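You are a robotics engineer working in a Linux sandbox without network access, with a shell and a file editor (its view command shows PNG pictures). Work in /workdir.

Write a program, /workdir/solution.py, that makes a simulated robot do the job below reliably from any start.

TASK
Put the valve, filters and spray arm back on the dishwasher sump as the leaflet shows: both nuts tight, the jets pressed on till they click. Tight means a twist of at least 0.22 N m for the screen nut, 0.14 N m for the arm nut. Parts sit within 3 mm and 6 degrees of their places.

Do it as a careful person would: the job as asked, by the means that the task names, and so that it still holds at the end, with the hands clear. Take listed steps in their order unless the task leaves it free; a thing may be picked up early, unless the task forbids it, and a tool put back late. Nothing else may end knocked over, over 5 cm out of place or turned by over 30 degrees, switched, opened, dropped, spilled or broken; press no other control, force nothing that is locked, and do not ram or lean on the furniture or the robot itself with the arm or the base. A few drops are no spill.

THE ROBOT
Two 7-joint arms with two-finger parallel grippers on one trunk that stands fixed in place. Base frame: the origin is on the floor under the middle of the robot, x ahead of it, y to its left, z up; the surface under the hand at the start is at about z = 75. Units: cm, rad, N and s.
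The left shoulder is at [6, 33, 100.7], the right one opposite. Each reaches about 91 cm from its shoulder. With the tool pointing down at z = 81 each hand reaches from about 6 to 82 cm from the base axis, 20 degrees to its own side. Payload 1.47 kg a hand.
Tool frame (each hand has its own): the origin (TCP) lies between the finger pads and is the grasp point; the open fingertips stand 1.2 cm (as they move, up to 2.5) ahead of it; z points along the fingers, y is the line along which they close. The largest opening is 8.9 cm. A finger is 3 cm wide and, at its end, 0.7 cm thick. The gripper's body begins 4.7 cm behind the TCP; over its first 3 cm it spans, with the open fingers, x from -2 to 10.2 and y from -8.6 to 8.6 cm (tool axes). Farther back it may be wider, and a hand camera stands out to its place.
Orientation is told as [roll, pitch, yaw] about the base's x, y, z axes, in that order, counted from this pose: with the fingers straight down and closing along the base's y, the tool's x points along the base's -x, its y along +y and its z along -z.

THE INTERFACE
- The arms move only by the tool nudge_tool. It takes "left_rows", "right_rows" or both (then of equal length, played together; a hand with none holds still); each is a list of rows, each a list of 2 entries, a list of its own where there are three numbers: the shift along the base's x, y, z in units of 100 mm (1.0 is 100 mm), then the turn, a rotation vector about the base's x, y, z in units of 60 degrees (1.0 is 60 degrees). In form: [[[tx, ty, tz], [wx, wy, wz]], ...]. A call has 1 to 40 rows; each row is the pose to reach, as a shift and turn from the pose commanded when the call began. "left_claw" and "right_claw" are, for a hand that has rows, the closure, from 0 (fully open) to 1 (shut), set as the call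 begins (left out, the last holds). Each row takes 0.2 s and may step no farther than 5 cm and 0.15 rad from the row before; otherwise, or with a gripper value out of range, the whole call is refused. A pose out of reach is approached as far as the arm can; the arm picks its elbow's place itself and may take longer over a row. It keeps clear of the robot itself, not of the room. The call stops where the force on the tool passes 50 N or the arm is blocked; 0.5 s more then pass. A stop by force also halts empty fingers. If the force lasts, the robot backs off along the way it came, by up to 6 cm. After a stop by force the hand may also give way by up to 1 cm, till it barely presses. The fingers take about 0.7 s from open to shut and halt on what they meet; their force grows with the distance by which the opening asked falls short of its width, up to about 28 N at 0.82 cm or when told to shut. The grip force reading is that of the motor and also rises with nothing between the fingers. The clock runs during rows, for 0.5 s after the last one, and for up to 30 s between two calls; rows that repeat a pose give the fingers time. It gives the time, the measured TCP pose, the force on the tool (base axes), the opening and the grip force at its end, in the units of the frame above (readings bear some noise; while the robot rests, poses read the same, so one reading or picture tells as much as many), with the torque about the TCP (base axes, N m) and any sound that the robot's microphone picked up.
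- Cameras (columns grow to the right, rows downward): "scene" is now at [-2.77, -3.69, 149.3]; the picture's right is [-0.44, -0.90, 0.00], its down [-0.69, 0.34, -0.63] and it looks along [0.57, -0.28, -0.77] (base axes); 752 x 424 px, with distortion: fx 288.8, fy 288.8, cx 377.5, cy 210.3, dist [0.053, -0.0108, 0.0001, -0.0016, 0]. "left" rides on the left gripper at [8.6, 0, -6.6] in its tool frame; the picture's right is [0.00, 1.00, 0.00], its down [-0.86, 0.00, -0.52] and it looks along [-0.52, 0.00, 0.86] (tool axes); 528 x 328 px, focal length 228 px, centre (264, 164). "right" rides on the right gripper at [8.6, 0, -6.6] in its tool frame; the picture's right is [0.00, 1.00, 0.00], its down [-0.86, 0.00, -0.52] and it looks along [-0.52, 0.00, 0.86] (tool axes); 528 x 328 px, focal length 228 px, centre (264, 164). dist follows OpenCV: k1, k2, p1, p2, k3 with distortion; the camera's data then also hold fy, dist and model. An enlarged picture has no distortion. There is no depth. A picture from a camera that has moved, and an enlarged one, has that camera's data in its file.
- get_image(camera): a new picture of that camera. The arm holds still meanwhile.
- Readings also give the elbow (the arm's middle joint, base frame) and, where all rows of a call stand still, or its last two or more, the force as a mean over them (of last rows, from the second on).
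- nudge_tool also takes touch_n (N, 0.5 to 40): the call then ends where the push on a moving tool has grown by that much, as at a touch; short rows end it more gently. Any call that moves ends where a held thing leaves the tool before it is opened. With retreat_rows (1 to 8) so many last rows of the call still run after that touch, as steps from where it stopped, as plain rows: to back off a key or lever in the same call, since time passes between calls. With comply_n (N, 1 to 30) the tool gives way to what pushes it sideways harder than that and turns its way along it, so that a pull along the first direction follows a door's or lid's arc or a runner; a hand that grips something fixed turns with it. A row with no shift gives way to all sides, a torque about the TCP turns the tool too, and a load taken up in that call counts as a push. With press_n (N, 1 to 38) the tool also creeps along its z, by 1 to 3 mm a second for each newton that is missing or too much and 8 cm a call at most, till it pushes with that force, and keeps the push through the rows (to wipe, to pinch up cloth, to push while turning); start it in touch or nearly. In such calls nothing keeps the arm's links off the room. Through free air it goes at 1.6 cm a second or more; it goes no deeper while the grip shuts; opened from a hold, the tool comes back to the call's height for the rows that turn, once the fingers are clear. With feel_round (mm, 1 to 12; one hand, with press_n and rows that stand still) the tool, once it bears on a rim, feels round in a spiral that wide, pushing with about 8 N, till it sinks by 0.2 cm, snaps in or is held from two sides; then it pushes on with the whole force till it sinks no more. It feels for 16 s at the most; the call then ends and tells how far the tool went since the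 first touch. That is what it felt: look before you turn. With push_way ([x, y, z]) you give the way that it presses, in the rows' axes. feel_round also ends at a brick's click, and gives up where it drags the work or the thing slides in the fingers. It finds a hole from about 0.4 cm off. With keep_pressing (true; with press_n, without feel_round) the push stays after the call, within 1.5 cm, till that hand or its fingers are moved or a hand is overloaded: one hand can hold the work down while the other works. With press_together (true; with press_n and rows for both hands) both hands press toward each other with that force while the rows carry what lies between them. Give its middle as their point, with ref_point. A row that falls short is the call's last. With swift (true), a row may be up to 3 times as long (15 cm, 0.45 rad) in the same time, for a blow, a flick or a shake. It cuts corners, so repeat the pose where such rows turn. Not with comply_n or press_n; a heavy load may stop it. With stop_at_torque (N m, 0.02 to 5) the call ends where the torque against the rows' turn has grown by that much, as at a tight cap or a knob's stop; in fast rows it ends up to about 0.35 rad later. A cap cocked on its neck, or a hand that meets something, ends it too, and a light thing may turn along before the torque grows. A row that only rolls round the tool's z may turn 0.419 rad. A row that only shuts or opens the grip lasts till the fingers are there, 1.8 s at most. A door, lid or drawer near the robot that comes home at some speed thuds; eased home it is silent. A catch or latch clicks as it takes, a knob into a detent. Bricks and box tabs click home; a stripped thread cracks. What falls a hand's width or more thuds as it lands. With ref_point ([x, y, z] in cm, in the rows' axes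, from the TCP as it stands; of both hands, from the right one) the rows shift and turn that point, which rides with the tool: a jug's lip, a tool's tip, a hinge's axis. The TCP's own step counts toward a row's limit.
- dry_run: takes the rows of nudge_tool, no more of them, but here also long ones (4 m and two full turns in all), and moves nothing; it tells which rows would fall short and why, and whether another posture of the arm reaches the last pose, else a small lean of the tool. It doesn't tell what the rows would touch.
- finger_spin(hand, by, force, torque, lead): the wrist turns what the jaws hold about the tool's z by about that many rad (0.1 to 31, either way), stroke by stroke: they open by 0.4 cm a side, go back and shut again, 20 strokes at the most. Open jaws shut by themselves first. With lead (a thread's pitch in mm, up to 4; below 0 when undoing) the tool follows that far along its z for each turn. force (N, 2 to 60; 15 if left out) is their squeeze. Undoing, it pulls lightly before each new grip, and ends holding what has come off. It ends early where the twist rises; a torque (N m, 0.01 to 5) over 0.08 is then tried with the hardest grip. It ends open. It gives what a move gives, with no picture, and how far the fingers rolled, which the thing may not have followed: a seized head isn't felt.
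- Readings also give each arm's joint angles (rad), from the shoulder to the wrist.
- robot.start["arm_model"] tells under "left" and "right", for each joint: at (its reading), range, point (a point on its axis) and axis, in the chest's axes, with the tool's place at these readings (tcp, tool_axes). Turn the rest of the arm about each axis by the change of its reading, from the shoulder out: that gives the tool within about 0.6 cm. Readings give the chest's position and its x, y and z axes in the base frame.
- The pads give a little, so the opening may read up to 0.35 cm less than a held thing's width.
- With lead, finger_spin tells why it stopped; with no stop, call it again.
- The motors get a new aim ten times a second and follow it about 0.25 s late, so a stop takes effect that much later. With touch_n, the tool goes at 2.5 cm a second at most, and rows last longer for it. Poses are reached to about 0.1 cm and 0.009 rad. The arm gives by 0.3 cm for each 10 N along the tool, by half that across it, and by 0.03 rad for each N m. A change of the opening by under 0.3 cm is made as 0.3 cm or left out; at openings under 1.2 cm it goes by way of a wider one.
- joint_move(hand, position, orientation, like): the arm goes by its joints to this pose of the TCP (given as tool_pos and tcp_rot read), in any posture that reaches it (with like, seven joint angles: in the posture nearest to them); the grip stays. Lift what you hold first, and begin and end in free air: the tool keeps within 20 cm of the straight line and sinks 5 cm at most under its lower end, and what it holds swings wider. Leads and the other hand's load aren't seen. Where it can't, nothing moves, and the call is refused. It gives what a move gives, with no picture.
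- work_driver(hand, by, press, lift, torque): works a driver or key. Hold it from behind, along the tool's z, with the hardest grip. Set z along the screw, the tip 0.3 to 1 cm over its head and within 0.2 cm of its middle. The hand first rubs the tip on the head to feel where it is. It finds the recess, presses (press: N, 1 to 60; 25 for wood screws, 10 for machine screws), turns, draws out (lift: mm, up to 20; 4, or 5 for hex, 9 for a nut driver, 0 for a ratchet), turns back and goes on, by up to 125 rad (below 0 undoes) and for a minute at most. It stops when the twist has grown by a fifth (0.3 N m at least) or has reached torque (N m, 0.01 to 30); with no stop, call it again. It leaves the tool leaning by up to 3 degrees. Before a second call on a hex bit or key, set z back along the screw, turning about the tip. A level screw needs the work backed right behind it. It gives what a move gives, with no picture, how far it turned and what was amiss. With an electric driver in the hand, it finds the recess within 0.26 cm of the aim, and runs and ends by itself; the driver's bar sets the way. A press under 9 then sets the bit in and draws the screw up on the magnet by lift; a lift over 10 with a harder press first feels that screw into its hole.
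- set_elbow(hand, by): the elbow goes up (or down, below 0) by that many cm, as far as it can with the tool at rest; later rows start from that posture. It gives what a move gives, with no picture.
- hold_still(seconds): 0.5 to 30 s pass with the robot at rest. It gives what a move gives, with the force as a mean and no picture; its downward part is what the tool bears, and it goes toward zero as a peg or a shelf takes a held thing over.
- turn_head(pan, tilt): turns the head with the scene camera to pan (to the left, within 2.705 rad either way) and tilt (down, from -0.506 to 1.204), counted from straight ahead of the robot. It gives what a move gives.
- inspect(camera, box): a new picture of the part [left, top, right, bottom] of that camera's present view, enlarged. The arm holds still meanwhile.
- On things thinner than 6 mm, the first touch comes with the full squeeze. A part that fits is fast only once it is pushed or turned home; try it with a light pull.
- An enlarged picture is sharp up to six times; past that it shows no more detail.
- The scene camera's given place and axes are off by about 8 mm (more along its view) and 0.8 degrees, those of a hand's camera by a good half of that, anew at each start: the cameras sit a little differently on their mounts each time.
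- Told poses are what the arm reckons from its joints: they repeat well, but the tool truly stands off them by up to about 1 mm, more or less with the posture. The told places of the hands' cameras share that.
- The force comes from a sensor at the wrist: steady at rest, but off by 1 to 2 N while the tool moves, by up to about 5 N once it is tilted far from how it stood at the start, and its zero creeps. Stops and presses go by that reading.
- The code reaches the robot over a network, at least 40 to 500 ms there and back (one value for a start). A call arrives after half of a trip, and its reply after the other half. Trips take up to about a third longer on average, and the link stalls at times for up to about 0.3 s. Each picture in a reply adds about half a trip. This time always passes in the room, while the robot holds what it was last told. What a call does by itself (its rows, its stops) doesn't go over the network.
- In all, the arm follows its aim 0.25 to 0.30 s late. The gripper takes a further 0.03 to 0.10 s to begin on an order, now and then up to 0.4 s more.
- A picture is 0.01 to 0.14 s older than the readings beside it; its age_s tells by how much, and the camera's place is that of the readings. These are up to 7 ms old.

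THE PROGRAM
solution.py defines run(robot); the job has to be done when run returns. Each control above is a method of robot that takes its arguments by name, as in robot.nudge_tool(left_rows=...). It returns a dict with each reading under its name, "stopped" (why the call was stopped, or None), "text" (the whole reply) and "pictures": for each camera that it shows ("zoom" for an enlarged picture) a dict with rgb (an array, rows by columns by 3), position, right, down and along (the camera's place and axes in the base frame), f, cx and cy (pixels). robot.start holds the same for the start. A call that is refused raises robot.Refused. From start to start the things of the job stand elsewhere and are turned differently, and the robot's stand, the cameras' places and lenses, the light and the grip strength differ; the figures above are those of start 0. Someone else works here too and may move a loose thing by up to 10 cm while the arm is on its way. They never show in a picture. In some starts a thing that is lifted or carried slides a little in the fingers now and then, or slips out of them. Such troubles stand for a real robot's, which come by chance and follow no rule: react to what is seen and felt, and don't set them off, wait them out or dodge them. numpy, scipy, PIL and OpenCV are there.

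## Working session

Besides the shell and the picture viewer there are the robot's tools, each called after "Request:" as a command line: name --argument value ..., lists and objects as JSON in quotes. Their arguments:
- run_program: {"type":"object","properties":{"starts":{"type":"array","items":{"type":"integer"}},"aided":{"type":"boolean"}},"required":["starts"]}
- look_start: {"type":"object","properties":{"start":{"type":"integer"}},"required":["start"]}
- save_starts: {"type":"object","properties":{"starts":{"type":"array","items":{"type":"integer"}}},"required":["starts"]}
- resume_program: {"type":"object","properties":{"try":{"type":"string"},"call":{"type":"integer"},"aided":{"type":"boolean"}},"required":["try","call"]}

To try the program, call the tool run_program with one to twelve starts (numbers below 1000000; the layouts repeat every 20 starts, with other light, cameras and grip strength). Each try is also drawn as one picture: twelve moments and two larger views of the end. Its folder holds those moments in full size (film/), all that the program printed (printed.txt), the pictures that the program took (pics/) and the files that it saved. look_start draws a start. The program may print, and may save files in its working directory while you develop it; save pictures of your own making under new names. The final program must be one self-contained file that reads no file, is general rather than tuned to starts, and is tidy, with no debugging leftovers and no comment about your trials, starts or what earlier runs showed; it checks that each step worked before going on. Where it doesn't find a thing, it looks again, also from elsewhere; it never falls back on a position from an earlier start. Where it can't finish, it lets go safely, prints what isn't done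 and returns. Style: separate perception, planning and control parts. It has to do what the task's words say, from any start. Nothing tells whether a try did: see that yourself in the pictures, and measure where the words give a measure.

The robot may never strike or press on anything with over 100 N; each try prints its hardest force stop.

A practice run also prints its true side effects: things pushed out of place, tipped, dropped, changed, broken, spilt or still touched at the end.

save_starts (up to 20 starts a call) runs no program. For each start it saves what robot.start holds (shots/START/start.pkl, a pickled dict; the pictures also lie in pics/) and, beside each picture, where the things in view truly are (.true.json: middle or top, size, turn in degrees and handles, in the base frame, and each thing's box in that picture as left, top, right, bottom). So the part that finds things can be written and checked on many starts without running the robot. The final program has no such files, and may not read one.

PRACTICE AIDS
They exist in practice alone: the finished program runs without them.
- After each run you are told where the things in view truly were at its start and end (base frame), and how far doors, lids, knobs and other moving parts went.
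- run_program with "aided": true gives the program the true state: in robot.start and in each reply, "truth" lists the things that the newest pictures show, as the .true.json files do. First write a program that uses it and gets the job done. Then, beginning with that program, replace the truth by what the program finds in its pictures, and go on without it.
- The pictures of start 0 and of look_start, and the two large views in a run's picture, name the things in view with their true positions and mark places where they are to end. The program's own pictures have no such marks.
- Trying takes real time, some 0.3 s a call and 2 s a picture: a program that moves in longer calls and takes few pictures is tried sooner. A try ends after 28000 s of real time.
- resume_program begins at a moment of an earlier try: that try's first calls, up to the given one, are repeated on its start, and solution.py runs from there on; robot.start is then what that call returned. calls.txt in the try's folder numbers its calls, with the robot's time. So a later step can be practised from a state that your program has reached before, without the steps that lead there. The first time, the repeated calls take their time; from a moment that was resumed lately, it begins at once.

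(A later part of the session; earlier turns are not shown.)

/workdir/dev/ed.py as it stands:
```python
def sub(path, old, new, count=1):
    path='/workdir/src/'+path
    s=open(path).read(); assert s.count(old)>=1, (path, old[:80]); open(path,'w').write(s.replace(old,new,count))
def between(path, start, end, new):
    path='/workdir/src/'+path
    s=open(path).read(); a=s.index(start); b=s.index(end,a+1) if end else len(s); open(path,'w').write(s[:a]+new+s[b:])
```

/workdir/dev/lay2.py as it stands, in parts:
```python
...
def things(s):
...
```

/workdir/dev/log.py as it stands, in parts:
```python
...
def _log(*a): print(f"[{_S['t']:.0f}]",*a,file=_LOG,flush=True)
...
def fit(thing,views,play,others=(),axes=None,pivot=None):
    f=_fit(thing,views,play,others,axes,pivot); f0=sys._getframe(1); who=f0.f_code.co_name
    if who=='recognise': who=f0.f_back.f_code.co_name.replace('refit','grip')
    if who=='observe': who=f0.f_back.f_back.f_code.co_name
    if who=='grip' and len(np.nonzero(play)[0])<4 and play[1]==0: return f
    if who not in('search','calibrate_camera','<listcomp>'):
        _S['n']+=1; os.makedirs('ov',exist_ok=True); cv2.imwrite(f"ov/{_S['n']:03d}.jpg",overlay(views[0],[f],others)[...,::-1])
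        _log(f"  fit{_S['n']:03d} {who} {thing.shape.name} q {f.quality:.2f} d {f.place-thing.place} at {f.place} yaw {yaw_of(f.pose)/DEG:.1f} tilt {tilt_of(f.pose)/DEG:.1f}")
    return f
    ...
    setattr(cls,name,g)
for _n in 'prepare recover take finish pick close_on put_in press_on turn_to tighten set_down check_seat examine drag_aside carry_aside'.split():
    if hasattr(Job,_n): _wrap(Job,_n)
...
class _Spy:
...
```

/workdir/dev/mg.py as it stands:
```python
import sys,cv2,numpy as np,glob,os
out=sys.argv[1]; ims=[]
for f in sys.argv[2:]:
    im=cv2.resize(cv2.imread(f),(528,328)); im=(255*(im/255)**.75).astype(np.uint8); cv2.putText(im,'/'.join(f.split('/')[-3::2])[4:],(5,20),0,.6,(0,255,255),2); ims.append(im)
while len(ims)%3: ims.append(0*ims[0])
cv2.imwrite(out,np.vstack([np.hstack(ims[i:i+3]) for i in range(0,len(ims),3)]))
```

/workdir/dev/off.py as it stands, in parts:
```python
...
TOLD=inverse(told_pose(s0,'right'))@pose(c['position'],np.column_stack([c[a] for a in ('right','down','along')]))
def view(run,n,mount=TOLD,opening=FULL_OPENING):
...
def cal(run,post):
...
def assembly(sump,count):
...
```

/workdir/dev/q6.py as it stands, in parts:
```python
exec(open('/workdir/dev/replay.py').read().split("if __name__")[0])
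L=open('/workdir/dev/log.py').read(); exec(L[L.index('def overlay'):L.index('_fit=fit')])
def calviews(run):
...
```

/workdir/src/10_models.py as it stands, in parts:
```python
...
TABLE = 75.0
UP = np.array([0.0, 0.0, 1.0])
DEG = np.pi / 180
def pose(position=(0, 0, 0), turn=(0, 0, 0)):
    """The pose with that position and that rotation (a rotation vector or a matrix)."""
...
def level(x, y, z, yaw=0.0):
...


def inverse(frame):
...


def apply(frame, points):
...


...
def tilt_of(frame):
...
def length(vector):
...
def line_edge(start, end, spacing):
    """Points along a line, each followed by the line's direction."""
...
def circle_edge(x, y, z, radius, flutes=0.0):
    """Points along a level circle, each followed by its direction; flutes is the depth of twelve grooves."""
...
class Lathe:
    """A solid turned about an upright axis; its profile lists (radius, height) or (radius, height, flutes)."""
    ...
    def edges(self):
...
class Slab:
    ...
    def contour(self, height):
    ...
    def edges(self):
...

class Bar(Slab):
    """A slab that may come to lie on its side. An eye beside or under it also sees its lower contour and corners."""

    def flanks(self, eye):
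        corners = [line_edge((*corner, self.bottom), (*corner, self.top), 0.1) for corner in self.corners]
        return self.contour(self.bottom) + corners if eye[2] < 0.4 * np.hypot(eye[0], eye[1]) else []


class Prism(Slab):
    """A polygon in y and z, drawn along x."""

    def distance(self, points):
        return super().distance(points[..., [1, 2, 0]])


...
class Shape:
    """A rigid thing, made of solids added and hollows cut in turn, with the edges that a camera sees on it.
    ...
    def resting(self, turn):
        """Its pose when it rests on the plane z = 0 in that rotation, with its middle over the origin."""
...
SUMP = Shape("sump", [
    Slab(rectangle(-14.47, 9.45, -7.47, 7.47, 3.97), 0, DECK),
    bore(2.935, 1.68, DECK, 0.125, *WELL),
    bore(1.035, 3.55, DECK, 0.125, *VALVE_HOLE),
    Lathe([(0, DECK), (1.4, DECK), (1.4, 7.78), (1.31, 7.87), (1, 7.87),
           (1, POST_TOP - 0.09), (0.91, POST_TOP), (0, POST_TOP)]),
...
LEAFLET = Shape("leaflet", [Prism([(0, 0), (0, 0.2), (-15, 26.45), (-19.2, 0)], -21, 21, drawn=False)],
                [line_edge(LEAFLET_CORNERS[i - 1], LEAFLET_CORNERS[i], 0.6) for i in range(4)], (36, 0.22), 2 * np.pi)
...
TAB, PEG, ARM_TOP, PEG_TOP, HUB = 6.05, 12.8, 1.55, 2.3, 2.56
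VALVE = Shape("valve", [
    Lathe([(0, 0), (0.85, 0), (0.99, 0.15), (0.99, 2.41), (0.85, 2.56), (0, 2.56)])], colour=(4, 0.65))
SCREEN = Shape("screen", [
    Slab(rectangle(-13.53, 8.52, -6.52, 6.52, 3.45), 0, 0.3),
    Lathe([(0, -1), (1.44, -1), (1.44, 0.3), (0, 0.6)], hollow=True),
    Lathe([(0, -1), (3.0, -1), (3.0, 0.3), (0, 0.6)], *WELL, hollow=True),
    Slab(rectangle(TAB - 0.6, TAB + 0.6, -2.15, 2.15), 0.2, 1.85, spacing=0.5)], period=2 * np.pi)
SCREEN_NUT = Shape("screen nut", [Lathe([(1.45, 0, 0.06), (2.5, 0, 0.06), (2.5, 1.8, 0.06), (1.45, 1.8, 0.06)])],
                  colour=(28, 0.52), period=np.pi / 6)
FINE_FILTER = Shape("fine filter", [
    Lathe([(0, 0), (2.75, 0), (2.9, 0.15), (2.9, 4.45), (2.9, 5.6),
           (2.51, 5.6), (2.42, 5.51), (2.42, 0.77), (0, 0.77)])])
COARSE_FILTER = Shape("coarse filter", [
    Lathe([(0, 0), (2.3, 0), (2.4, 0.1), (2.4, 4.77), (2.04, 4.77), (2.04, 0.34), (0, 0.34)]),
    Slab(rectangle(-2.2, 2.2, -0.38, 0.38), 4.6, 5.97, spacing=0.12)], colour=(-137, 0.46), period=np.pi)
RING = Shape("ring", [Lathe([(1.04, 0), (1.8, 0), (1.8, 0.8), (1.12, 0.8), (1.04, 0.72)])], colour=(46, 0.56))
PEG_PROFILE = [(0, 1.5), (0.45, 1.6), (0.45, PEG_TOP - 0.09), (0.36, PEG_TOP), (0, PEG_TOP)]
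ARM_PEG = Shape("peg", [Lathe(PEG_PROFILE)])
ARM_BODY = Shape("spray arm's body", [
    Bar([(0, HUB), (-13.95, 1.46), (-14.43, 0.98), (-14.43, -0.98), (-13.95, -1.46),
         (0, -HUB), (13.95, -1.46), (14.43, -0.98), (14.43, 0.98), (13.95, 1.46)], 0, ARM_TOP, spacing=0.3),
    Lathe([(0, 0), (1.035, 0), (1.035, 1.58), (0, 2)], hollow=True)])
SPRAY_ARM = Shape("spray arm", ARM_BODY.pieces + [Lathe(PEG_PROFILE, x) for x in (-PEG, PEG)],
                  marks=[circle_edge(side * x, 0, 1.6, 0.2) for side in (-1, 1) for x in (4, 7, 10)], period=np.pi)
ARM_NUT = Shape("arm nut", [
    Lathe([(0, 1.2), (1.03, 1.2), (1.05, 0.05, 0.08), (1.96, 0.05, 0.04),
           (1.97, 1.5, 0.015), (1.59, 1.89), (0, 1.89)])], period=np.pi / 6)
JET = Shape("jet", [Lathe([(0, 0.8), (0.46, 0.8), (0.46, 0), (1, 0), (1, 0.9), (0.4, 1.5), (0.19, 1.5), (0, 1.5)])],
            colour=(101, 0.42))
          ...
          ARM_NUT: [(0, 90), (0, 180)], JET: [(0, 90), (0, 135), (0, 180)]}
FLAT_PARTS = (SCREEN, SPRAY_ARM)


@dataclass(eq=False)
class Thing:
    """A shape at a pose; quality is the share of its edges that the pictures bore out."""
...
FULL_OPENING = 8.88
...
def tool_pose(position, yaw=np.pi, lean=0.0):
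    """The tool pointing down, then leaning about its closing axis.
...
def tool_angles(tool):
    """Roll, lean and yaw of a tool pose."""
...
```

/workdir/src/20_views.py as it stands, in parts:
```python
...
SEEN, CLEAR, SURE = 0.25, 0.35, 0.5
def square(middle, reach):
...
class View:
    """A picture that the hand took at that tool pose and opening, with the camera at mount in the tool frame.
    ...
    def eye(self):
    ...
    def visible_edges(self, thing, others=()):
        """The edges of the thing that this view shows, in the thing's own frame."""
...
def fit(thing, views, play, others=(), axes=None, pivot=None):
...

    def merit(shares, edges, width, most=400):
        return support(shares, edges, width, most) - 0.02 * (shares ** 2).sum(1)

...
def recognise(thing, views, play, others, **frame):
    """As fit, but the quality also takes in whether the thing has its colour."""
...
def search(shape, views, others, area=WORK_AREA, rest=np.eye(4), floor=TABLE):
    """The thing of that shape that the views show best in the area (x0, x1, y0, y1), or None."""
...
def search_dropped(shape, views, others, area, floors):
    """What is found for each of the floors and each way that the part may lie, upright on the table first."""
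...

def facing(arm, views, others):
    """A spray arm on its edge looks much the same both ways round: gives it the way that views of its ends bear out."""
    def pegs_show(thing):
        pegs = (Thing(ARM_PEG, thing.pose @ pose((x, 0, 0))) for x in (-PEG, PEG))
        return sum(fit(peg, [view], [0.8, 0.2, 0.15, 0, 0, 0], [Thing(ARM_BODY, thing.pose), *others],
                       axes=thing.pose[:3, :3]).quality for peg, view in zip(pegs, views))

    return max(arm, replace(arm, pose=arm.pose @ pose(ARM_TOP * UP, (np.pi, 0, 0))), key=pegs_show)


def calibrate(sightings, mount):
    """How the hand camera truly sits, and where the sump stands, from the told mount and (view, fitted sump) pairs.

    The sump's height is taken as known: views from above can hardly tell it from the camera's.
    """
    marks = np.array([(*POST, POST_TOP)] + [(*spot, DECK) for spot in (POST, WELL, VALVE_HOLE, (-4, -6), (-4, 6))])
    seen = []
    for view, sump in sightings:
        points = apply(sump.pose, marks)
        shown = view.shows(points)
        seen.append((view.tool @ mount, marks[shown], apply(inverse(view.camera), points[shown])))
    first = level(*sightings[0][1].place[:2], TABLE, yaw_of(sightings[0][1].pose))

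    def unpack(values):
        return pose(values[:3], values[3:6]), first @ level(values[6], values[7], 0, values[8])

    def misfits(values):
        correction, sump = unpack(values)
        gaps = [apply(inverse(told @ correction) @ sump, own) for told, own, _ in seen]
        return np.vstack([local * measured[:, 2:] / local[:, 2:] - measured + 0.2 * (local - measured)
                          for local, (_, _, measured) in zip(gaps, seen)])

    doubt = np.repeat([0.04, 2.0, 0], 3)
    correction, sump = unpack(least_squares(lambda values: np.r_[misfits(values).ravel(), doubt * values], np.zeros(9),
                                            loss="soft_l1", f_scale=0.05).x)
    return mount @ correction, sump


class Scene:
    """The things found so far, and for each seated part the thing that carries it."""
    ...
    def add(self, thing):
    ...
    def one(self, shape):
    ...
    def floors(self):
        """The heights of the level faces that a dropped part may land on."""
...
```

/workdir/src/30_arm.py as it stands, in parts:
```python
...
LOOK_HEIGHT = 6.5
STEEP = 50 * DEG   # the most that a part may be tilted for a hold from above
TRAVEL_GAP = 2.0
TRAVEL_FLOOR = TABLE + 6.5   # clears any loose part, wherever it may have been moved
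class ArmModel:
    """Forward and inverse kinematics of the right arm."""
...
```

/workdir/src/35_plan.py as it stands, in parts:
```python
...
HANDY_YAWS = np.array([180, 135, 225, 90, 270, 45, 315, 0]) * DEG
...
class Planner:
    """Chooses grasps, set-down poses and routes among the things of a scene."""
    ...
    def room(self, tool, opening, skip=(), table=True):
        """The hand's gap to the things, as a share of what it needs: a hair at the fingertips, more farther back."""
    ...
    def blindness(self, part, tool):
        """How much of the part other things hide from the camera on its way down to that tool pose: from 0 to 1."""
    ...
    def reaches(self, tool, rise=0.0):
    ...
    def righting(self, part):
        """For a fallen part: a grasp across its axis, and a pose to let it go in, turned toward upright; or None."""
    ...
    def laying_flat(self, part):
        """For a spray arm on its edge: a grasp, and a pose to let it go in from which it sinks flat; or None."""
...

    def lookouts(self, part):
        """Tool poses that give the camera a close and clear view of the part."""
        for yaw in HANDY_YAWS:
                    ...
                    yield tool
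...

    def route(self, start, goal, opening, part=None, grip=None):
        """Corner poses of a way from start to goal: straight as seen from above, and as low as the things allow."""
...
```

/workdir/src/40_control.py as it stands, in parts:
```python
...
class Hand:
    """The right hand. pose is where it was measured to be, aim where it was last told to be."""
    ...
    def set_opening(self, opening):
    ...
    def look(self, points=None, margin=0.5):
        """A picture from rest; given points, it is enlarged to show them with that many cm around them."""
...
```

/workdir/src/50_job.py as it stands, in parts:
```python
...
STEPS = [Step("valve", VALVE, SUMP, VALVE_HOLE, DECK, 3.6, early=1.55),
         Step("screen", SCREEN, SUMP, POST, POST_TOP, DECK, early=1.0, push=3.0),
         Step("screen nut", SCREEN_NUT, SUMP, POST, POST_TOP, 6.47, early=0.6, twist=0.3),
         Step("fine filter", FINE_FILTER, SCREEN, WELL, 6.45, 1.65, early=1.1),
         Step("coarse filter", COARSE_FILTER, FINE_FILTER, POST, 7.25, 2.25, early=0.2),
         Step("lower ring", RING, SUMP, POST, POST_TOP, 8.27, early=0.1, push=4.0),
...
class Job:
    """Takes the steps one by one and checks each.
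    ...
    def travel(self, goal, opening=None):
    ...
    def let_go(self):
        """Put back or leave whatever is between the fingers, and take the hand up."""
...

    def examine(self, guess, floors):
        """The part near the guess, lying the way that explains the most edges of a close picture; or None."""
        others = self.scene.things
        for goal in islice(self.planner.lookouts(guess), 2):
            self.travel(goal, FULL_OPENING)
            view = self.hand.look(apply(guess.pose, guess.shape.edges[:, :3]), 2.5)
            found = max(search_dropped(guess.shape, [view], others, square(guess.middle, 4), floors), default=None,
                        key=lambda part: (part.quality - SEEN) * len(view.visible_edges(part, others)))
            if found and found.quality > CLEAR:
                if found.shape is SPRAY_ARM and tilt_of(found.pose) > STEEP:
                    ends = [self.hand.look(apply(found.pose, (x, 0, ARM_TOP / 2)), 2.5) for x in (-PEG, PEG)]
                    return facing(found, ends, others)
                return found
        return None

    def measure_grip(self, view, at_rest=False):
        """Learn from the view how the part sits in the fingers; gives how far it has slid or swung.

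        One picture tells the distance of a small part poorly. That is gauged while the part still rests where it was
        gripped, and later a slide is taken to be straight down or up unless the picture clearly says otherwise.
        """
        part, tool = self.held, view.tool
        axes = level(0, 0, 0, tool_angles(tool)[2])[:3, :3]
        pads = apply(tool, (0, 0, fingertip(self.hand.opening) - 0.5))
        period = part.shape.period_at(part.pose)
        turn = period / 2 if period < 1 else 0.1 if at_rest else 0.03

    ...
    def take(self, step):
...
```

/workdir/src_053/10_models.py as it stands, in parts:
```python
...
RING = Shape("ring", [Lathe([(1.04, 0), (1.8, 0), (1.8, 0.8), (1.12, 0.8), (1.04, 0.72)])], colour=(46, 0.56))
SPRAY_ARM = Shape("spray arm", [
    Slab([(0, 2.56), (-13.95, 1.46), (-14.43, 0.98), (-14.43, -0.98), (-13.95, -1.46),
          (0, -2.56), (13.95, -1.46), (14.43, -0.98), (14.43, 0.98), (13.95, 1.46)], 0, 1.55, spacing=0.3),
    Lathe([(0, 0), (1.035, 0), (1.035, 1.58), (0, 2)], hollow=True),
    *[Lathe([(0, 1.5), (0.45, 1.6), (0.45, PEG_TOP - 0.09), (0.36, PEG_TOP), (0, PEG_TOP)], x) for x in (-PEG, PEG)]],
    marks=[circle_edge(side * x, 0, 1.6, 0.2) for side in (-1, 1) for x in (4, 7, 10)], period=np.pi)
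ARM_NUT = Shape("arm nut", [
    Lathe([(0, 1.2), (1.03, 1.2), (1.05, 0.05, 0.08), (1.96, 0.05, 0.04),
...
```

View /workdir/pics/n3.png

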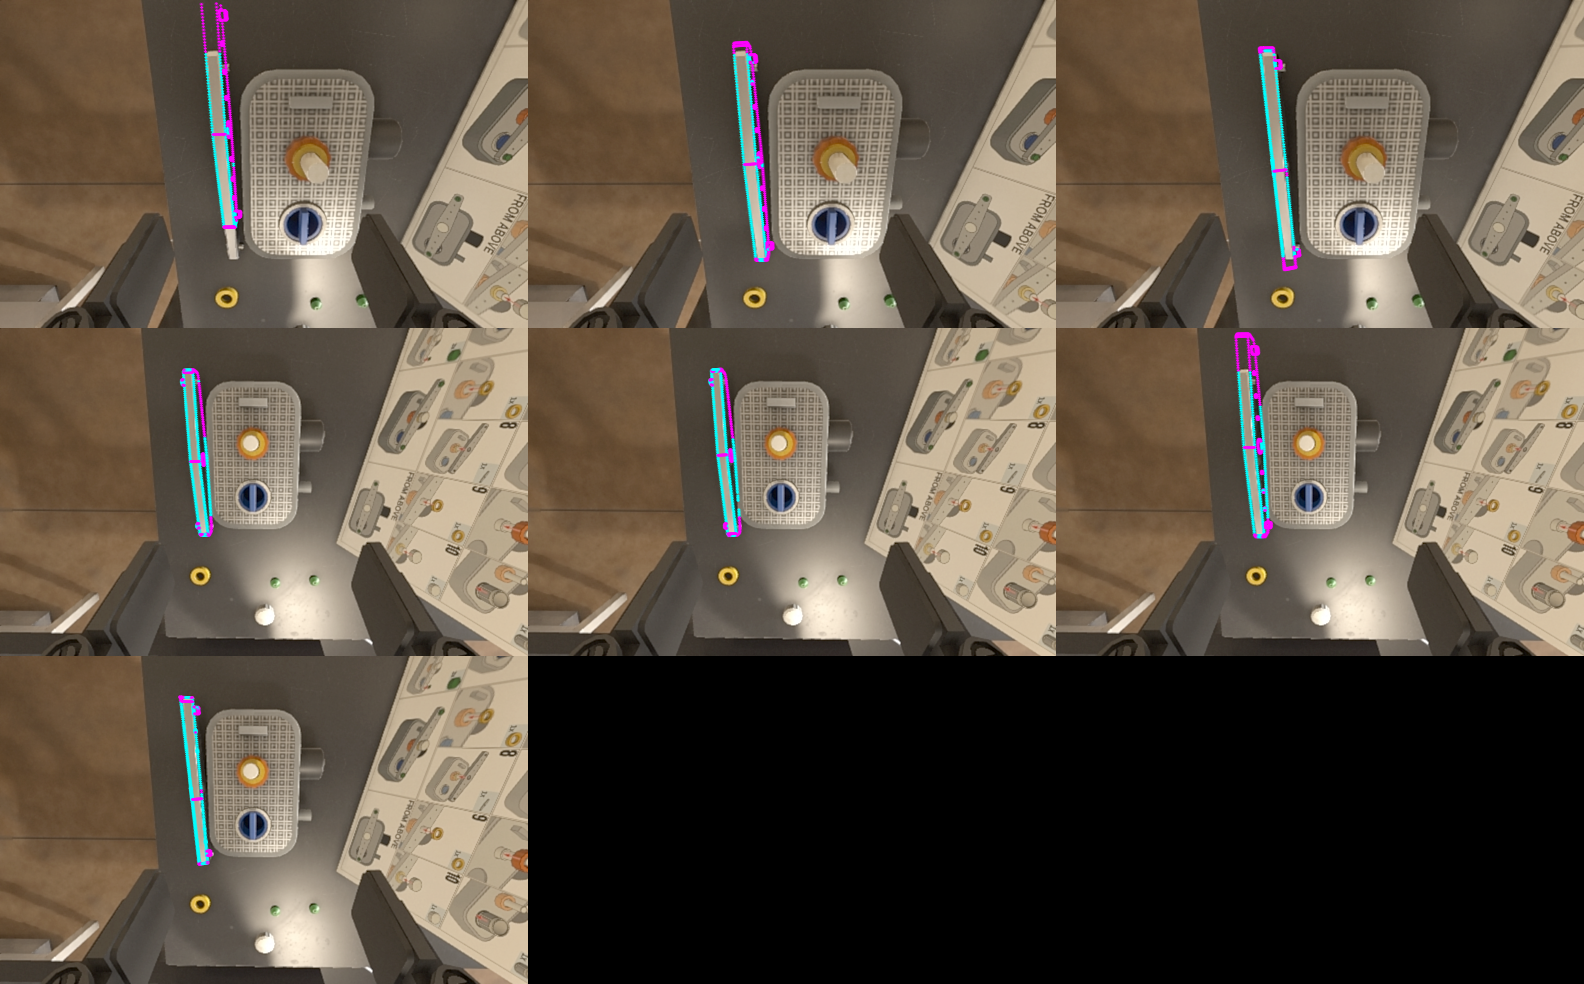

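```bash
cd /workdir && cat >> dev/ed.py <<'EOF'
import os
def anyfile(old,new):
    fs=[f for f in sorted(os.listdir('/workdir/src')) if old in open('/workdir/src/'+f).read()]
    assert len(fs)==1,(fs,old[:70]); sub(fs[0],old,new)
def span(start,end,new):
    fs=[f for f in sorted(os.listdir('/workdir/src')) if start in open('/workdir/src/'+f).read()]
    assert len(fs)==1,(fs,start[:70]); between(fs[0],start,end,new)
EOF
cat > /tmp/e3.py <<'EOF'
exec(open('/workdir/dev/ed.py').read())
span('class Bar(Slab):','class Prism','''class Bar(Slab):
    """A slab that may come to lie on its side. An eye beside or under it also sees its lower contour and its ends."""

    def flanks(self, eye):
        ends = [line_edge((x, y, self.bottom), (x, y, self.top), 0.12) for x, y in self.corners if x]
        return self.contour(self.bottom) + ends if eye[2] < 0.4 * np.hypot(eye[0], eye[1]) else []


''')
span('def facing(','def calibrate(','''def merit(thing, views, others):
    """How much of the views the thing explains: a measure by which to choose between ways that a part may lie."""
    return (thing.quality - SEEN) * sum(len(view.visible_edges(thing, others)) for view in views)


def refine_flat(part, views, others):
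    """A flat part that isn't lying level, fitted to views from several places. One on its edge is tried both ways."""
    rivals = [part]
    if tilt_of(part.pose) > STEEP:
        rivals.append(replace(part, pose=part.pose @ pose(ARM_TOP * UP, (np.pi, 0, 0))))
    for play in (4.0, 0.4, 0.4, 0, 0.03, 0.03), (0.6, 0.6, 0.6, 0.15, 0.06, 0.06), (0.2, 0.2, 0.2, 0.1, 0.02, 0.02):
        rivals = [recognise(rival, views, play, others, axes=rival.pose[:3, :3]) for rival in rivals]
    return rivals


''')
anyfile('STEEP = 50 * DEG   # the most that a part may be tilted for a hold from above\n','')
anyfile('FLAT_PARTS = (SCREEN, SPRAY_ARM)\n','FLAT_PARTS = (SCREEN, SPRAY_ARM)\nSTEEP = 50 * DEG   # a part tilted by more than this counts as fallen over\n')
span('    def lookouts(self, part):','    def route','''    def lookouts(self, part, spot=None):
        """Tool poses that give the camera a close and clear view of the part, or a closer one of that spot on it."""
        spot, distance = (part.middle, 10 + part.shape.radius / 2) if spot is None else (spot, 12)
        for yaw in HANDY_YAWS:
            for lean in np.array([10, 30, 50]) * DEG:
                tool = tool_pose(spot, yaw, lean) @ pose((0, 0, -distance))
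                if self.room(tool, FULL_OPENING) > 2 and self.blindness(part, tool) < 0.5 and self.reaches(tool):
                    yield tool
                    break

''')
span('    def examine(self, guess, floors):','    def measure_grip','''    def examine(self, guess, floors):
        """The part near the guess, lying the way that explains the most of close pictures; or None."""
        others = self.scene.things
        for goal in islice(self.planner.lookouts(guess), 2):
            self.travel(goal, FULL_OPENING)
            views = [self.hand.look(apply(guess.pose, guess.shape.edges[:, :3]), 2.5)]
            rivals = list(search_dropped(guess.shape, views, others, square(guess.middle, 4), floors))
            found = max(rivals, default=None, key=lambda part: merit(part, views, others))
            if found and found.shape in FLAT_PARTS and tilt_of(found.pose) > 0.01:
                views += self.look_at_ends(found)
                rivals = [part for rival in rivals for part in refine_flat(rival, views, others)]
                found = max(rivals, key=lambda part: merit(part, views, others))
            if found and found.quality > CLEAR:
                return found
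        return None

    def look_at_ends(self, part):
        views = []
        for x in np.percentile(part.shape.edges[:, 0], (5, 95)):
            spot = apply(part.pose, (x, 0, 0.5))
            for goal in islice(self.planner.lookouts(part, spot), 1):
                self.travel(goal)
                views.append(self.hand.look(spot, 6))
        return views

''')
span('PEG_PROFILE = [','ARM_NUT = Shape(','''SPRAY_ARM = Shape("spray arm", [
    Bar([(0, HUB), (-13.95, 1.46), (-14.43, 0.98), (-14.43, -0.98), (-13.95, -1.46),
         (0, -HUB), (13.95, -1.46), (14.43, -0.98), (14.43, 0.98), (13.95, 1.46)], 0, ARM_TOP, spacing=0.3),
    Lathe([(0, 0), (1.035, 0), (1.035, 1.58), (0, 2)], hollow=True),
    *[Lathe([(0, 1.5), (0.45, 1.6), (0.45, PEG_TOP - 0.09), (0.36, PEG_TOP), (0, PEG_TOP)], x) for x in (-PEG, PEG)]],
    marks=[circle_edge(side * x, 0, 1.6, 0.2) for side in (-1, 1) for x in (4, 7, 10)], period=np.pi)
''')
anyfile('''    def merit(shares, edges, width, most=400):''','''    def merit(shares, edges, width, most=400):''')
s=open('/workdir/src/20_views.py').read().replace('def merit(thing, views, others)','def evidence(thing, views, others)'); open('/workdir/src/20_views.py','w').write(s)
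s=open('/workdir/src/50_job.py').read().replace('merit(part','evidence(part'); open('/workdir/src/50_job.py','w').write(s)
EOF
python3 /tmp/e3.py && python3 - <<'EOF'
import re
s=open('/workdir/dev/log.py').read()
s=s.replace("if who not in('search',","if who not in('search','search_propped',").replace("examine drag_aside carry_aside","examine drag_aside carry look_at_ends")
s+='''
_sp=search_propped
def search_propped(shape,views,others,area):
    t=time.time(); f=_sp(shape,views,others,area); _log('  propped',shape.name,None if f is None else f'{f.quality:.2f} {f.middle} x {f.pose[:3,0]} z {f.pose[:3,2]}',f'{time.time()-t:.0f}s'); return f
_ex=Job.examine
def _examine(self,guess,floors):
    f=_ex(self,guess,floors); _log('  EXAMINED',None if f is None else f'{f.quality:.2f} {f.middle} x {f.pose[:3,0]} z {f.pose[:3,2]} tilt {tilt_of(f.pose)/DEG:.0f}'); return f
Job.examine=_examine
_lk=Hand.look
def _look(self,points=None,margin=.5):
    v=_lk(self,points,margin); who=sys._getframe(1).f_code.co_name
    if who in('examine','look_at_ends') or who=='survey' and _S['job'].lost:
        sc=_S['job'].scene; _S['k']=_S.get('k',0)+1; os.makedirs('vs',exist_ok=True)
        pickle.dump(dict(who=who,t=_S['t'],pic=dict(rgb=v.rgb,f=v.focal,cx=v.centre[0]+.5,cy=v.centre[1]+.5),tool=v.tool,opening=self.opening,mount=self.mount,overview=points is None,things=[(t.shape.name,t.pose,t in sc.carriers) for t in sc.things],lost={k.name:x for k,x in _S['job'].lost.items()}),open(f"vs/{_S['k']:03d}.pkl",'wb')); _log('  view',_S['k'],who)
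    return v
Hand.look=_look
'''
open('/workdir/dev/log.py','w').write(s)
EOF
cat > dev/mkres.py <<'EOF'
# builds a resume harness: mkres.py run count 'loose' 'body'
exec(open('/workdir/dev/off.py').read().split("if __name__")[0])
run=sys.argv[1]; m,s,l=cal(run,0); d=inverse(TOLD)@m
print(f'''
def setup(robot,count,loose):
    job=Job(_Spy(robot)); job.hand.told_mount=np.array({TOLD.tolist()}); job.hand.mount=np.array({m.tolist()}); sc=job.scene
    sc.add(Thing(SUMP,np.array({s.tolist()}))); sc.add(Thing(LEAFLET,np.array({l.tolist()})))
    for st in STEPS[:count]:
        g=sc.one(st.guide); t=Thing(st.shape,level(*apply(g.pose,(*st.spot,0))[:2],TABLE+st.seat,0)); sc.add(t); sc.carriers[t]=g; job.seated[st]=t
    for shape,x,y in loose:
        if shape: sc.add(Thing(shape,level(x,y,TABLE)))
        else: sc.standing_places.append(np.array([x,y]))
    return job
''')
EOF
python3 dev/mkres.py 053_start428 > dev/h428.py; python3 dev/mkres.py 053_start514 > dev/h514.py
cat > dev/y1.py <<'EOF'
def run(robot):
    job=setup(robot,6,[(RING,37.6,-18.5),(ARM_NUT,28.8,-32.1),(JET,36.2,-34.2),(JET,36.8,-42.3),(None,39.8,-26),(None,88.5,-33.3),(None,35.2,-51.2),(None,25.7,-16.6),(None,60.7,-16.6)])
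    job.lost[SPRAY_ARM]=np.array([62,-22,88.])
    job.hand.set_opening(FULL_OPENING)
    try: job.take(STEPS[6])
    except Setback as e: print(e); job.let_go()
EOF
cat dev/h428.py dev/y1.py > /tmp/x.py; dev/mk.sh /tmp/x.py
```

```text
ok
```

Request:
resume_program --try "053_start428" --call 281 --aided true

```text
start 428: the program ran to its end; ended at 812 s after 31 calls; force stops 0; side effects: none; picture: runs/054_start428/film.png
truly, at the start (base frame, cm): check valve middle [39.8, -26.0, 76.3], turned -10.0 degrees; filter screen middle [88.5, -33.3, 75.9], turned 35.0 degrees; fine filter middle [35.2, -51.2, 77.8], turned 75.0 degrees; coarse filter middle [43.6, -35.7, 78.0], turned 110.0 degrees; thrust ring middle [25.7, -16.6, 75.4], turned 99.0 degrees; spray arm middle [60.7, -16.6, 76.1], turned 176.0 degrees; thrust ring middle [37.6, -18.5, 75.4], turned -108.0 degrees; screen nut middle [30.7, -23.4, 75.9], turned 180.0 degrees; arm nut middle [28.8, -32.1, 76.0], turned -167.0 degrees; spray jet middle [36.2, -34.2, 75.7], turned -97.0 degrees; spray jet middle [36.8, -42.3, 75.7], turned 49.0 degrees
truly, at the end (base frame, cm): check valve middle [70.0, -26.8, 79.9], turned -11.0 degrees; filter screen middle [62.0, -30.0, 82.1], turned 180.0 degrees; fine filter middle [55.9, -30.0, 79.4], turned 60.0 degrees; coarse filter middle [55.9, -30.0, 80.2], turned 180.0 degrees; thrust ring middle [64.5, -30.0, 83.7], turned 103.0 degrees; spray arm middle [61.5, -19.5, 77.6], turned -179.0 degrees; thrust ring middle [37.6, -18.5, 75.4], turned -108.0 degrees; screen nut middle [64.5, -30.0, 82.4], turned 173.0 degrees; arm nut middle [28.8, -32.1, 76.0], turned -167.0 degrees; spray jet middle [36.2, -34.2, 75.7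], turned -97.0 degrees; spray jet middle [36.8, -42.3, 75.7], turned 49.0 degrees; dishwasher sump middle [62.0, -32.1, 81.4], turned 180.0 degrees
the spray arm isn't to be made out between the fingers
```

```bash
cd /workdir; cut -c1-210 runs/054_start428/log.txt; ls -l --time-style=full-iso runs/054_start428/vs runs/054_start428/log.txt | cut -c30-; ls runs/054_start428/ov
```

```text
[695]      __init__ [ 56.02 -31.99 115.97] F [-0.2  0.2  0.3] w 8.84 ['taken']
[695]         truth thrust ring [ 37.6 -18.5  75.4] -108.0 0
[695]         truth spray jet [ 36.8 -42.3  75.7] 49.0 0
[697] take spray arm
[697] check_seat spray arm
[703]   view 1 survey
[707]   view 2 survey
[707]   search spray arm None
[707]   search spray arm 0.50 [ 61.76 -21.04  77.55] tilt 90
[707] examine spray arm
[722]   view 3 examine
[722]   search spray arm None
[722]   search spray arm 0.52 [ 64.32 -20.7   77.55] tilt 90
[722]   search spray arm 0.53 [ 60.39 -19.3   77.55] tilt 90
[722]   search spray arm None
[722]   search spray arm 0.38 [ 57.7  -20.76  84.  ] tilt 90
[722]   search spray arm 0.35 [ 60.11 -22.29  84.  ] tilt 90
[722]   propped spray arm 0.60 [ 58.71 -19.75  76.64] x [-0.96 -0.04 -0.26] z [-0.04  1.    0.01] 7s
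[722] look_at_ends spray arm
[746]   view 4 look_at_ends
[751]   view 5 look_at_ends
[751]   fit001 refine_flat spray arm q 0.49 d [-2.78 -0.08 -0.08] at [ 61.54 -20.77  77.47] yaw -178.1 tilt 90.0
[751]   fit002 refine_flat spray arm q 0.51 d [-2.77 -0.07 -0.12] at [ 61.49 -19.22  77.43] yaw -178.1 tilt 90.0
[751]   fit003 refine_flat spray arm q 0.51 d [ 0.    0.06 -0.04] at [ 61.55 -20.71  77.42] yaw -178.1 tilt 87.9
[751]   fit004 refine_flat spray arm q 0.49 d [ 0.01 -0.    0.06] at [ 61.5  -19.22  77.49] yaw -178.1 tilt 90.0
[751]   fit005 refine_flat spray arm q 0.52 d [-0. -0. -0.] at [ 61.55 -20.71  77.42] yaw -178.1 tilt 87.9
[751]   fit006 refine_flat spray arm q 0.51 d [-0. -0.  0.] at [ 61.5  -19.22  77.49] yaw -178.1 tilt 89.9
[751]   fit007 refine_flat spray arm q 0.50 d [ 1.1   0.07 -0.01] at [ 61.49 -19.22  77.54] yaw 1.9 tilt 90.0
[751]   fit008 refine_flat spray arm q 0.49 d [1.11 0.07 0.03] at [ 61.55 -20.77  77.58] yaw 1.9 tilt 90.0
[751]   fit009 refine_flat spray arm q 0.50 d [-0.    0.   -0.06] at [ 61.49 -19.22  77.49] yaw 1.9 tilt 90.1
[751]   fit010 refine_flat spray arm q 0.50 d [-0.01  0.04 -0.08] at [ 61.55 -20.73  77.5 ] yaw 1.9 tilt 88.5
[751]   fit011 refine_flat spray arm q 0.50 d [-0.   -0.01  0.01] at [ 61.49 -19.23  77.5 ] yaw 1.9 tilt 89.8
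[751]   fit012 refine_flat spray arm q 0.51 d [ 0.    0.02 -0.03] at [ 61.55 -20.71  77.47] yaw 1.9 tilt 87.8
[751]   fit013 refine_flat spray arm q 0.31 d [ 0.25 -0.   -0.1 ] at [ 57.96 -20.76  83.9 ] yaw 1.6 tilt 90.0
[751]   fit014 refine_flat spray arm q 0.38 d [ 2.33  0.   -0.24] at [ 60.07 -22.31  83.76] yaw 1.7 tilt 90.0
[751]   fit015 refine_flat spray arm q 0.40 d [ 0.01  0.02 -0.23] at [ 57.97 -20.74  83.67] yaw 1.4 tilt 88.1
[751]   fit016 refine_flat spray arm q 0.44 d [-0.05  0.01 -0.04] at [ 60.02 -22.3   83.72] yaw 1.7 tilt 91.6
[751]   fit017 refine_flat spray arm q 0.40 d [ 0.   -0.   -0.04] at [ 57.97 -20.75  83.63] yaw 1.4 tilt 88.0
[751]   fit018 refine_flat spray arm q 0.44 d [-0.01 -0.01 -0.  ] at [ 60.02 -22.3   83.72] yaw 1.7 tilt 91.8
[751]   fit019 refine_flat spray arm q 0.37 d [ 0.03 -0.01 -0.07] at [ 60.15 -22.3   83.93] yaw -178.3 tilt 90.0
[751]   fit020 refine_flat spray arm q 0.30 d [ 0.32  0.06 -0.07] at [ 60.39 -20.68  83.93] yaw -178.3 tilt 90.0
[751]   fit021 refine_flat spray arm q 0.43 d [-0.11  0.01 -0.17] at [ 60.04 -22.3   83.75] yaw -178.3 tilt 91.5
[751]   fit022 refine_flat spray arm q 0.40 d [0.03 0.01 0.09] at [ 60.41 -20.67  84.02] yaw -178.6 tilt 88.1
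[751]   fit023 refine_flat spray arm q 0.44 d [-0.01 -0.   -0.02] at [ 60.03 -22.3   83.74] yaw -178.3 tilt 91.6
[751]   fit024 refine_flat spray arm q 0.40 d [0.   0.   0.03] at [ 60.41 -20.67  84.06] yaw -178.6 tilt 88.1
[751]   fit025 refine_flat spray arm q 0.41 d [-0.03  0.   -0.14] at [ 58.73 -20.9   76.5 ] yaw -177.8 tilt 89.6
[751]   fit026 refine_flat spray arm q 0.43 d [1.49 0.08 0.16] at [ 60.19 -19.27  76.8 ] yaw -177.9 tilt 90.4
[751]   fit027 refine_flat spray arm q 0.43 d [ 0.09  0.04 -0.12] at [ 58.82 -20.86  76.38] yaw -178.0 tilt 89.1
[751]   fit028 refine_flat spray arm q 0.47 d [ 0.02 -0.01 -0.28] at [ 60.21 -19.29  76.52] yaw -177.9 tilt 90.1
[751]   fit029 refine_flat spray arm q 0.42 d [ 0.01 -0.01 -0.01] at [ 58.84 -20.87  76.36] yaw -178.0 tilt 89.5
[751]   fit030 refine_flat spray arm q 0.48 d [ 0.01 -0.   -0.03] at [ 60.22 -19.29  76.49] yaw -177.9 tilt 90.1
[751]   EXAMINED 0.50 [ 61.51 -19.56  77.52] x [1.   0.03 0.08] z [-0.04  1.    0.04] tilt 88
[751] carry spray arm
[751] pick spray arm
[787]   fit031 pick spray arm q 0.56 d [0.15 0.06 0.  ] at [ 61.7  -20.64  77.47] yaw 1.8 tilt 87.8
[794]   fit032 pick spray arm q 0.39 d [-0.05  0.03 -0.06] at [ 61.65 -20.62  77.41] yaw 1.8 tilt 87.8
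[794]         truth spray arm [ 61.5 -19.3  77.6] -178.0 92
[797]      close_on -> None [ 74.27 -19.15  80.51] [  -2.    5. -178.] F [-0.4  0.1  0.8] w 2.32
[798]   fit033 grip spray arm q 0.24 d [ 0.38 -1.7   0.19] at [ 62.08 -22.35  77.66] yaw 9.3 tilt 87.8
[798] !! SETBACK the spray arm isn't to be made out between the fingers
[798] set_down
[798]         truth spray arm [ 61.5 -19.4  79.4] -178.0 92
[805]      through [ 74.24 -19.22  80.49] F [-0.5  0.2 -0.2] w 2.28 ['stopped in row 16 (right hand): TOUCH']
[805]      sink -> 0.51 [ 74.24 -19.22  80.49] [  -2.    5. -178.] F [-0.5  0.2 -0.2] w 2.28
 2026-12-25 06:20:52.219833383 +0000 runs/054_start428/log.txt



89 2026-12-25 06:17:35.111843745 +0000 001.pkl
89 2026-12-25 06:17:41.001669765 +0000 002.pkl
90 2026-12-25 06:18:09.795272764 +0000 003.pkl
95 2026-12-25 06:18:56.034095554 +0000 004.pkl
95 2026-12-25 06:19:03.037864053 +0000 005.pkl
001.jpg
002.jpg
003.jpg
004.jpg
005.jpg
006.jpg
007.jpg
008.jpg
009.jpg
010.jpg
011.jpg
012.jpg
013.jpg
014.jpg
015.jpg
016.jpg
017.jpg
018.jpg
019.jpg
020.jpg
021.jpg
022.jpg
023.jpg
024.jpg
025.jpg
026.jpg
027.jpg
028.jpg
029.jpg
030.jpg
031.jpg
032.jpg
033.jpg
```

```bash
cd /workdir/runs/054_start428 && python3 ../../dev/mg.py ../../pics/n4.png ov/00{5,6}.jpg ov/031.jpg ov/032.jpg ov/033.jpg $(ls pics/*zoom.png | head -3) $(ls pics/*zoom.png | tail -1) 2>&1 | tail -1
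```

```text
(no output)
```

View /workdir/pics/n4.png

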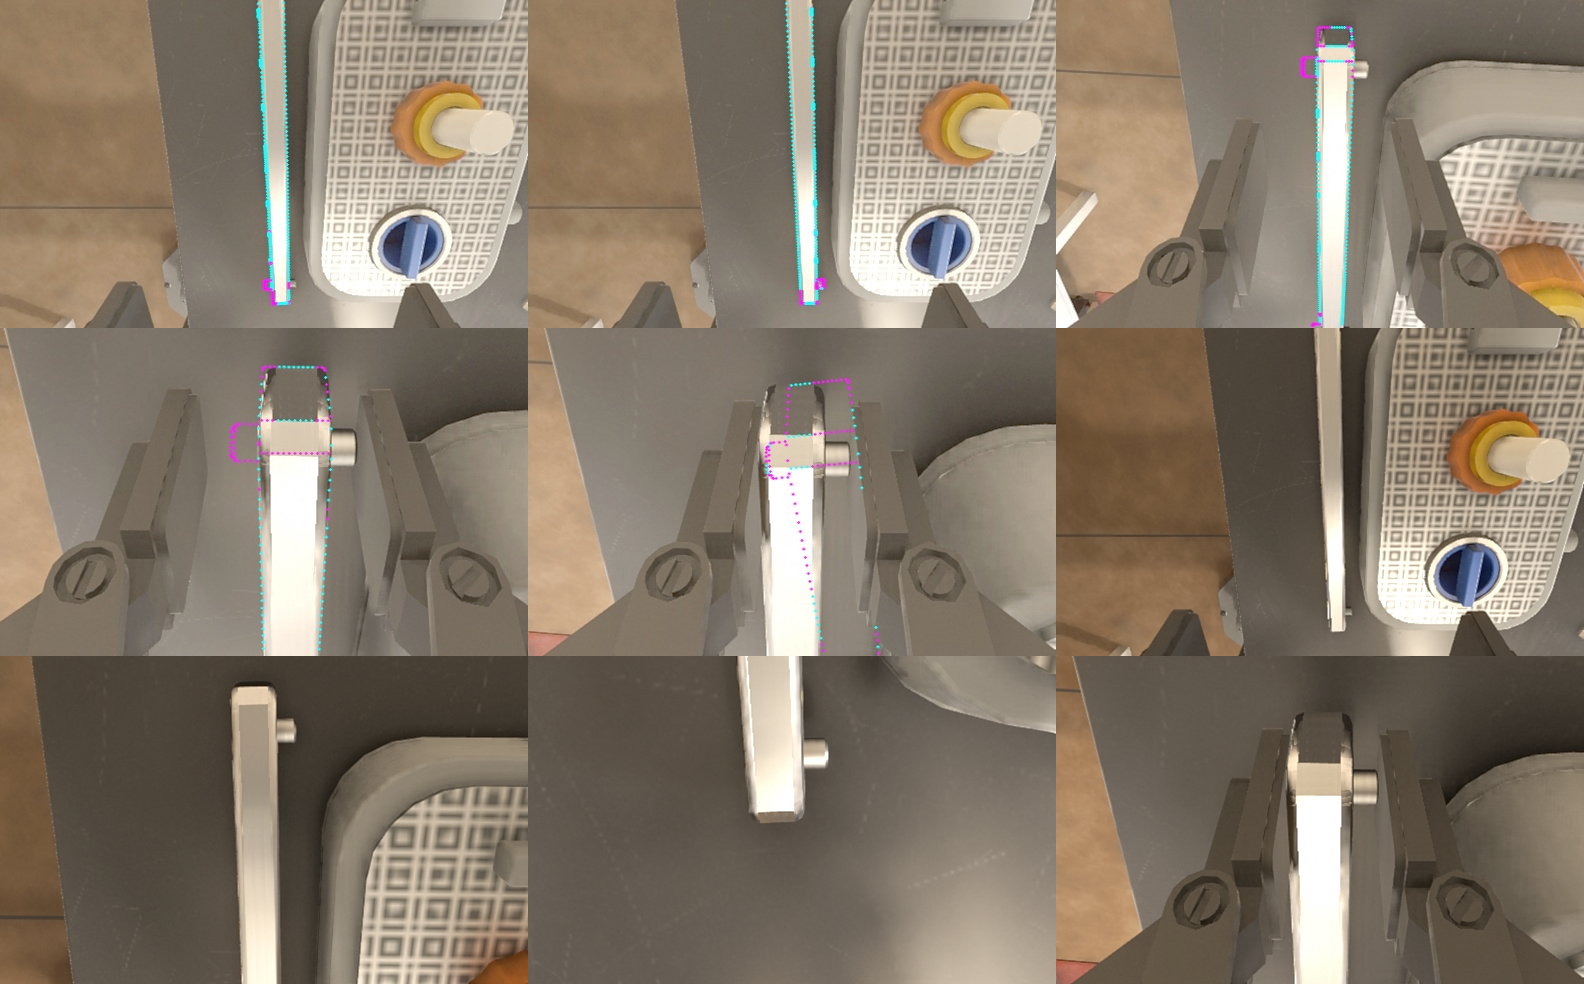

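```bash
cd /workdir && cat > /tmp/e4.py <<'EOF'
exec(open('/workdir/dev/ed.py').read())
span('def refine_flat(','def calibrate(','''def refine_flat(part, views, others):
    """A flat part that isn't lying level, fitted to views from several places."""
    for play in (4.0, 0.4, 0.4, 0, 0.03, 0.03), (0.6, 0.6, 0.6, 0.15, 0.06, 0.06), (0.2, 0.2, 0.2, 0.1, 0.02, 0.02):
        part = recognise(part, views, play, others, axes=part.pose[:3, :3])
    return part


def facing(arm, views, others):
    """A spray arm on its edge looks much the same both ways round: gives it the way that shows its pegs."""
    def pegs_show(thing):
        pegs, play = (Thing(ARM_PEG, thing.pose @ pose((x, 0, 0))) for x in (-PEG, PEG)), [0.5, 0.2, 0.1, 0, 0, 0]
        return sum(recognise(peg, views, play, others, axes=peg.pose[:3, :3]).quality for peg in pegs)

    return max(arm, replace(arm, pose=arm.pose @ pose(ARM_TOP * UP, (np.pi, 0, 0))), key=pegs_show)


''')
span('SPRAY_ARM = Shape(','ARM_NUT = Shape(','''PEG_PROFILE = [(0, 1.5), (0.45, 1.6), (0.45, PEG_TOP - 0.09), (0.36, PEG_TOP), (0, PEG_TOP)]
ARM_PEG = Shape("peg", [Lathe(PEG_PROFILE)])
SPRAY_ARM = Shape("spray arm", [
    Bar([(0, HUB), (-13.95, 1.46), (-14.43, 0.98), (-14.43, -0.98), (-13.95, -1.46),
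         (0, -HUB), (13.95, -1.46), (14.43, -0.98), (14.43, 0.98), (13.95, 1.46)], 0, ARM_TOP, spacing=0.3),
    Lathe([(0, 0), (1.035, 0), (1.035, 1.58), (0, 2)], hollow=True), *[Lathe(PEG_PROFILE, x) for x in (-PEG, PEG)]],
    marks=[circle_edge(side * x, 0, 1.6, 0.2) for side in (-1, 1) for x in (4, 7, 10)], period=np.pi)
''')
anyfile('''                rivals = [part for rival in rivals for part in refine_flat(rival, views, others)]
                found = max(rivals, key=lambda part: evidence(part, views, others))
            if found and found.quality > CLEAR:
''','''                rivals = [refine_flat(rival, views, others) for rival in rivals]
                found = max(rivals, key=lambda part: evidence(part, views, others))
                if found.shape is SPRAY_ARM and tilt_of(found.pose) > STEEP:
                    found = facing(found, views, others)
            if found and found.quality > CLEAR:
''')
EOF
python3 /tmp/e4.py && cat > dev/vs.py <<'EOF'
exec(open('/workdir/dev/off.py').read().split("if __name__")[0])
SH={s.name:s for s in (SUMP,LEAFLET,VALVE,SCREEN,SCREEN_NUT,FINE_FILTER,COARSE_FILTER,RING,SPRAY_ARM,ARM_NUT,JET)}
def load(run,*ks):
    ds=[pickle.load(open(f'/workdir/runs/{run}/vs/{k:03d}.pkl','rb')) for k in ks]; sc=Scene()
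    for n,p,c in ds[0]['things']:
        t=Thing(SH[n],p); sc.add(t)
        if c: sc.carriers[t]=sc.things[0]
    return [View(d['pic'],d['tool'],d['opening'],d['mount'],d['overview']) for d in ds],sc,ds[0]['lost']
EOF
cat > dev/o3.py <<'EOF'
exec(open('/workdir/dev/vs.py').read())
vs,sc,lost=load('054_start428',3,4,5)
z=np.array([-.033,1,0]); x=np.array([1,.033,.08]); x/=length(x); z/=length(z)
arm=Thing(SPRAY_ARM,pose((61.55,-20.72,77.5),np.column_stack([x,np.cross(z,x),z])))
_r=recognise
def recognise(*a,**k):
    f=_r(*a,**k); print(f.shape.name,round(f.quality,2),f.middle); return f
f=facing(arm,vs,sc.things); print(f.pose)
for p in (39.8,-26),(88.5,-33.3),(35.2,-51.2),(25.7,-16.6),(60.7,-16.6): sc.standing_places.append(np.array(p))
sc.add(f); P=Planner(ArmModel(s0),sc); t=time.time(); g,seat=P.laying_flat(f); print(time.time()-t,g.tool[:3,3],tool_angles(g.tool)/DEG,g.width,g.opening); print(seat); T=seat@inverse(f.pose)@g.tool; print(T[:3,3],tool_angles(T)/DEG)
run='053_start514'; m,s,l=cal(run,0); sc,seated=assembly(s,9); sc.add(Thing(LEAFLET,l)); sc.add(Thing(JET,level(38,-38.4,75)))
for p in (41.5,-26.4),(93,-30),(35.2,-56.2),(40,-19.6),(68,-22): sc.standing_places.append(np.array(p))
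print(sc.floors()); recognise=_r
j=search(JET,[view(run,397,m)],sc.things,square((59,-35),3),JET.resting((0,np.pi/2,0)),sc.floors()[2]); sc.add(j); P=Planner(ArmModel(s0),sc); t=time.time(); g,seat=P.righting(j); print(time.time()-t,g.tool[:3,3],tool_angles(g.tool)/DEG,g.opening,seat[:3,3],tilt_of(seat)/DEG)
EOF
python3 dev/o3.py
```

```text
peg 0.21 [ 48.88 -19.95  76.5 ]
peg 0.23 [ 73.88 -19.18  78.5 ]
peg 0.22 [ 48.94 -20.71  76.45]
peg 0.34 [ 74.38 -19.9   78.52]
[[  1.    -0.08   0.03  61.5 ]
 [  0.03  -0.    -1.   -19.17]
 [  0.08   1.     0.    77.5 ]
 [  0.     0.     0.     1.  ]]
11.297451734542847 [ 71.42 -19.62  81.25] [   0.     -3.43 -178.11] 1.55 2.45
[[ -0.71   0.5   -0.5   46.47]
 [ -0.71  -0.5    0.5  -19.47]
 [  0.     0.71   0.71  76.81]
 [  0.     0.     0.     1.  ]]
[ 40.37 -27.74  79.44] [45.28 -5.65 39.32]
[75.0, 81.45, np.float64(85.64999999999999)]
0.11002326011657715 [ 57.78 -35.2   88.65] [  0.   -12.    23.77] 3.6 [ 53.   -25.77  75.31] 18.000000000000046
```

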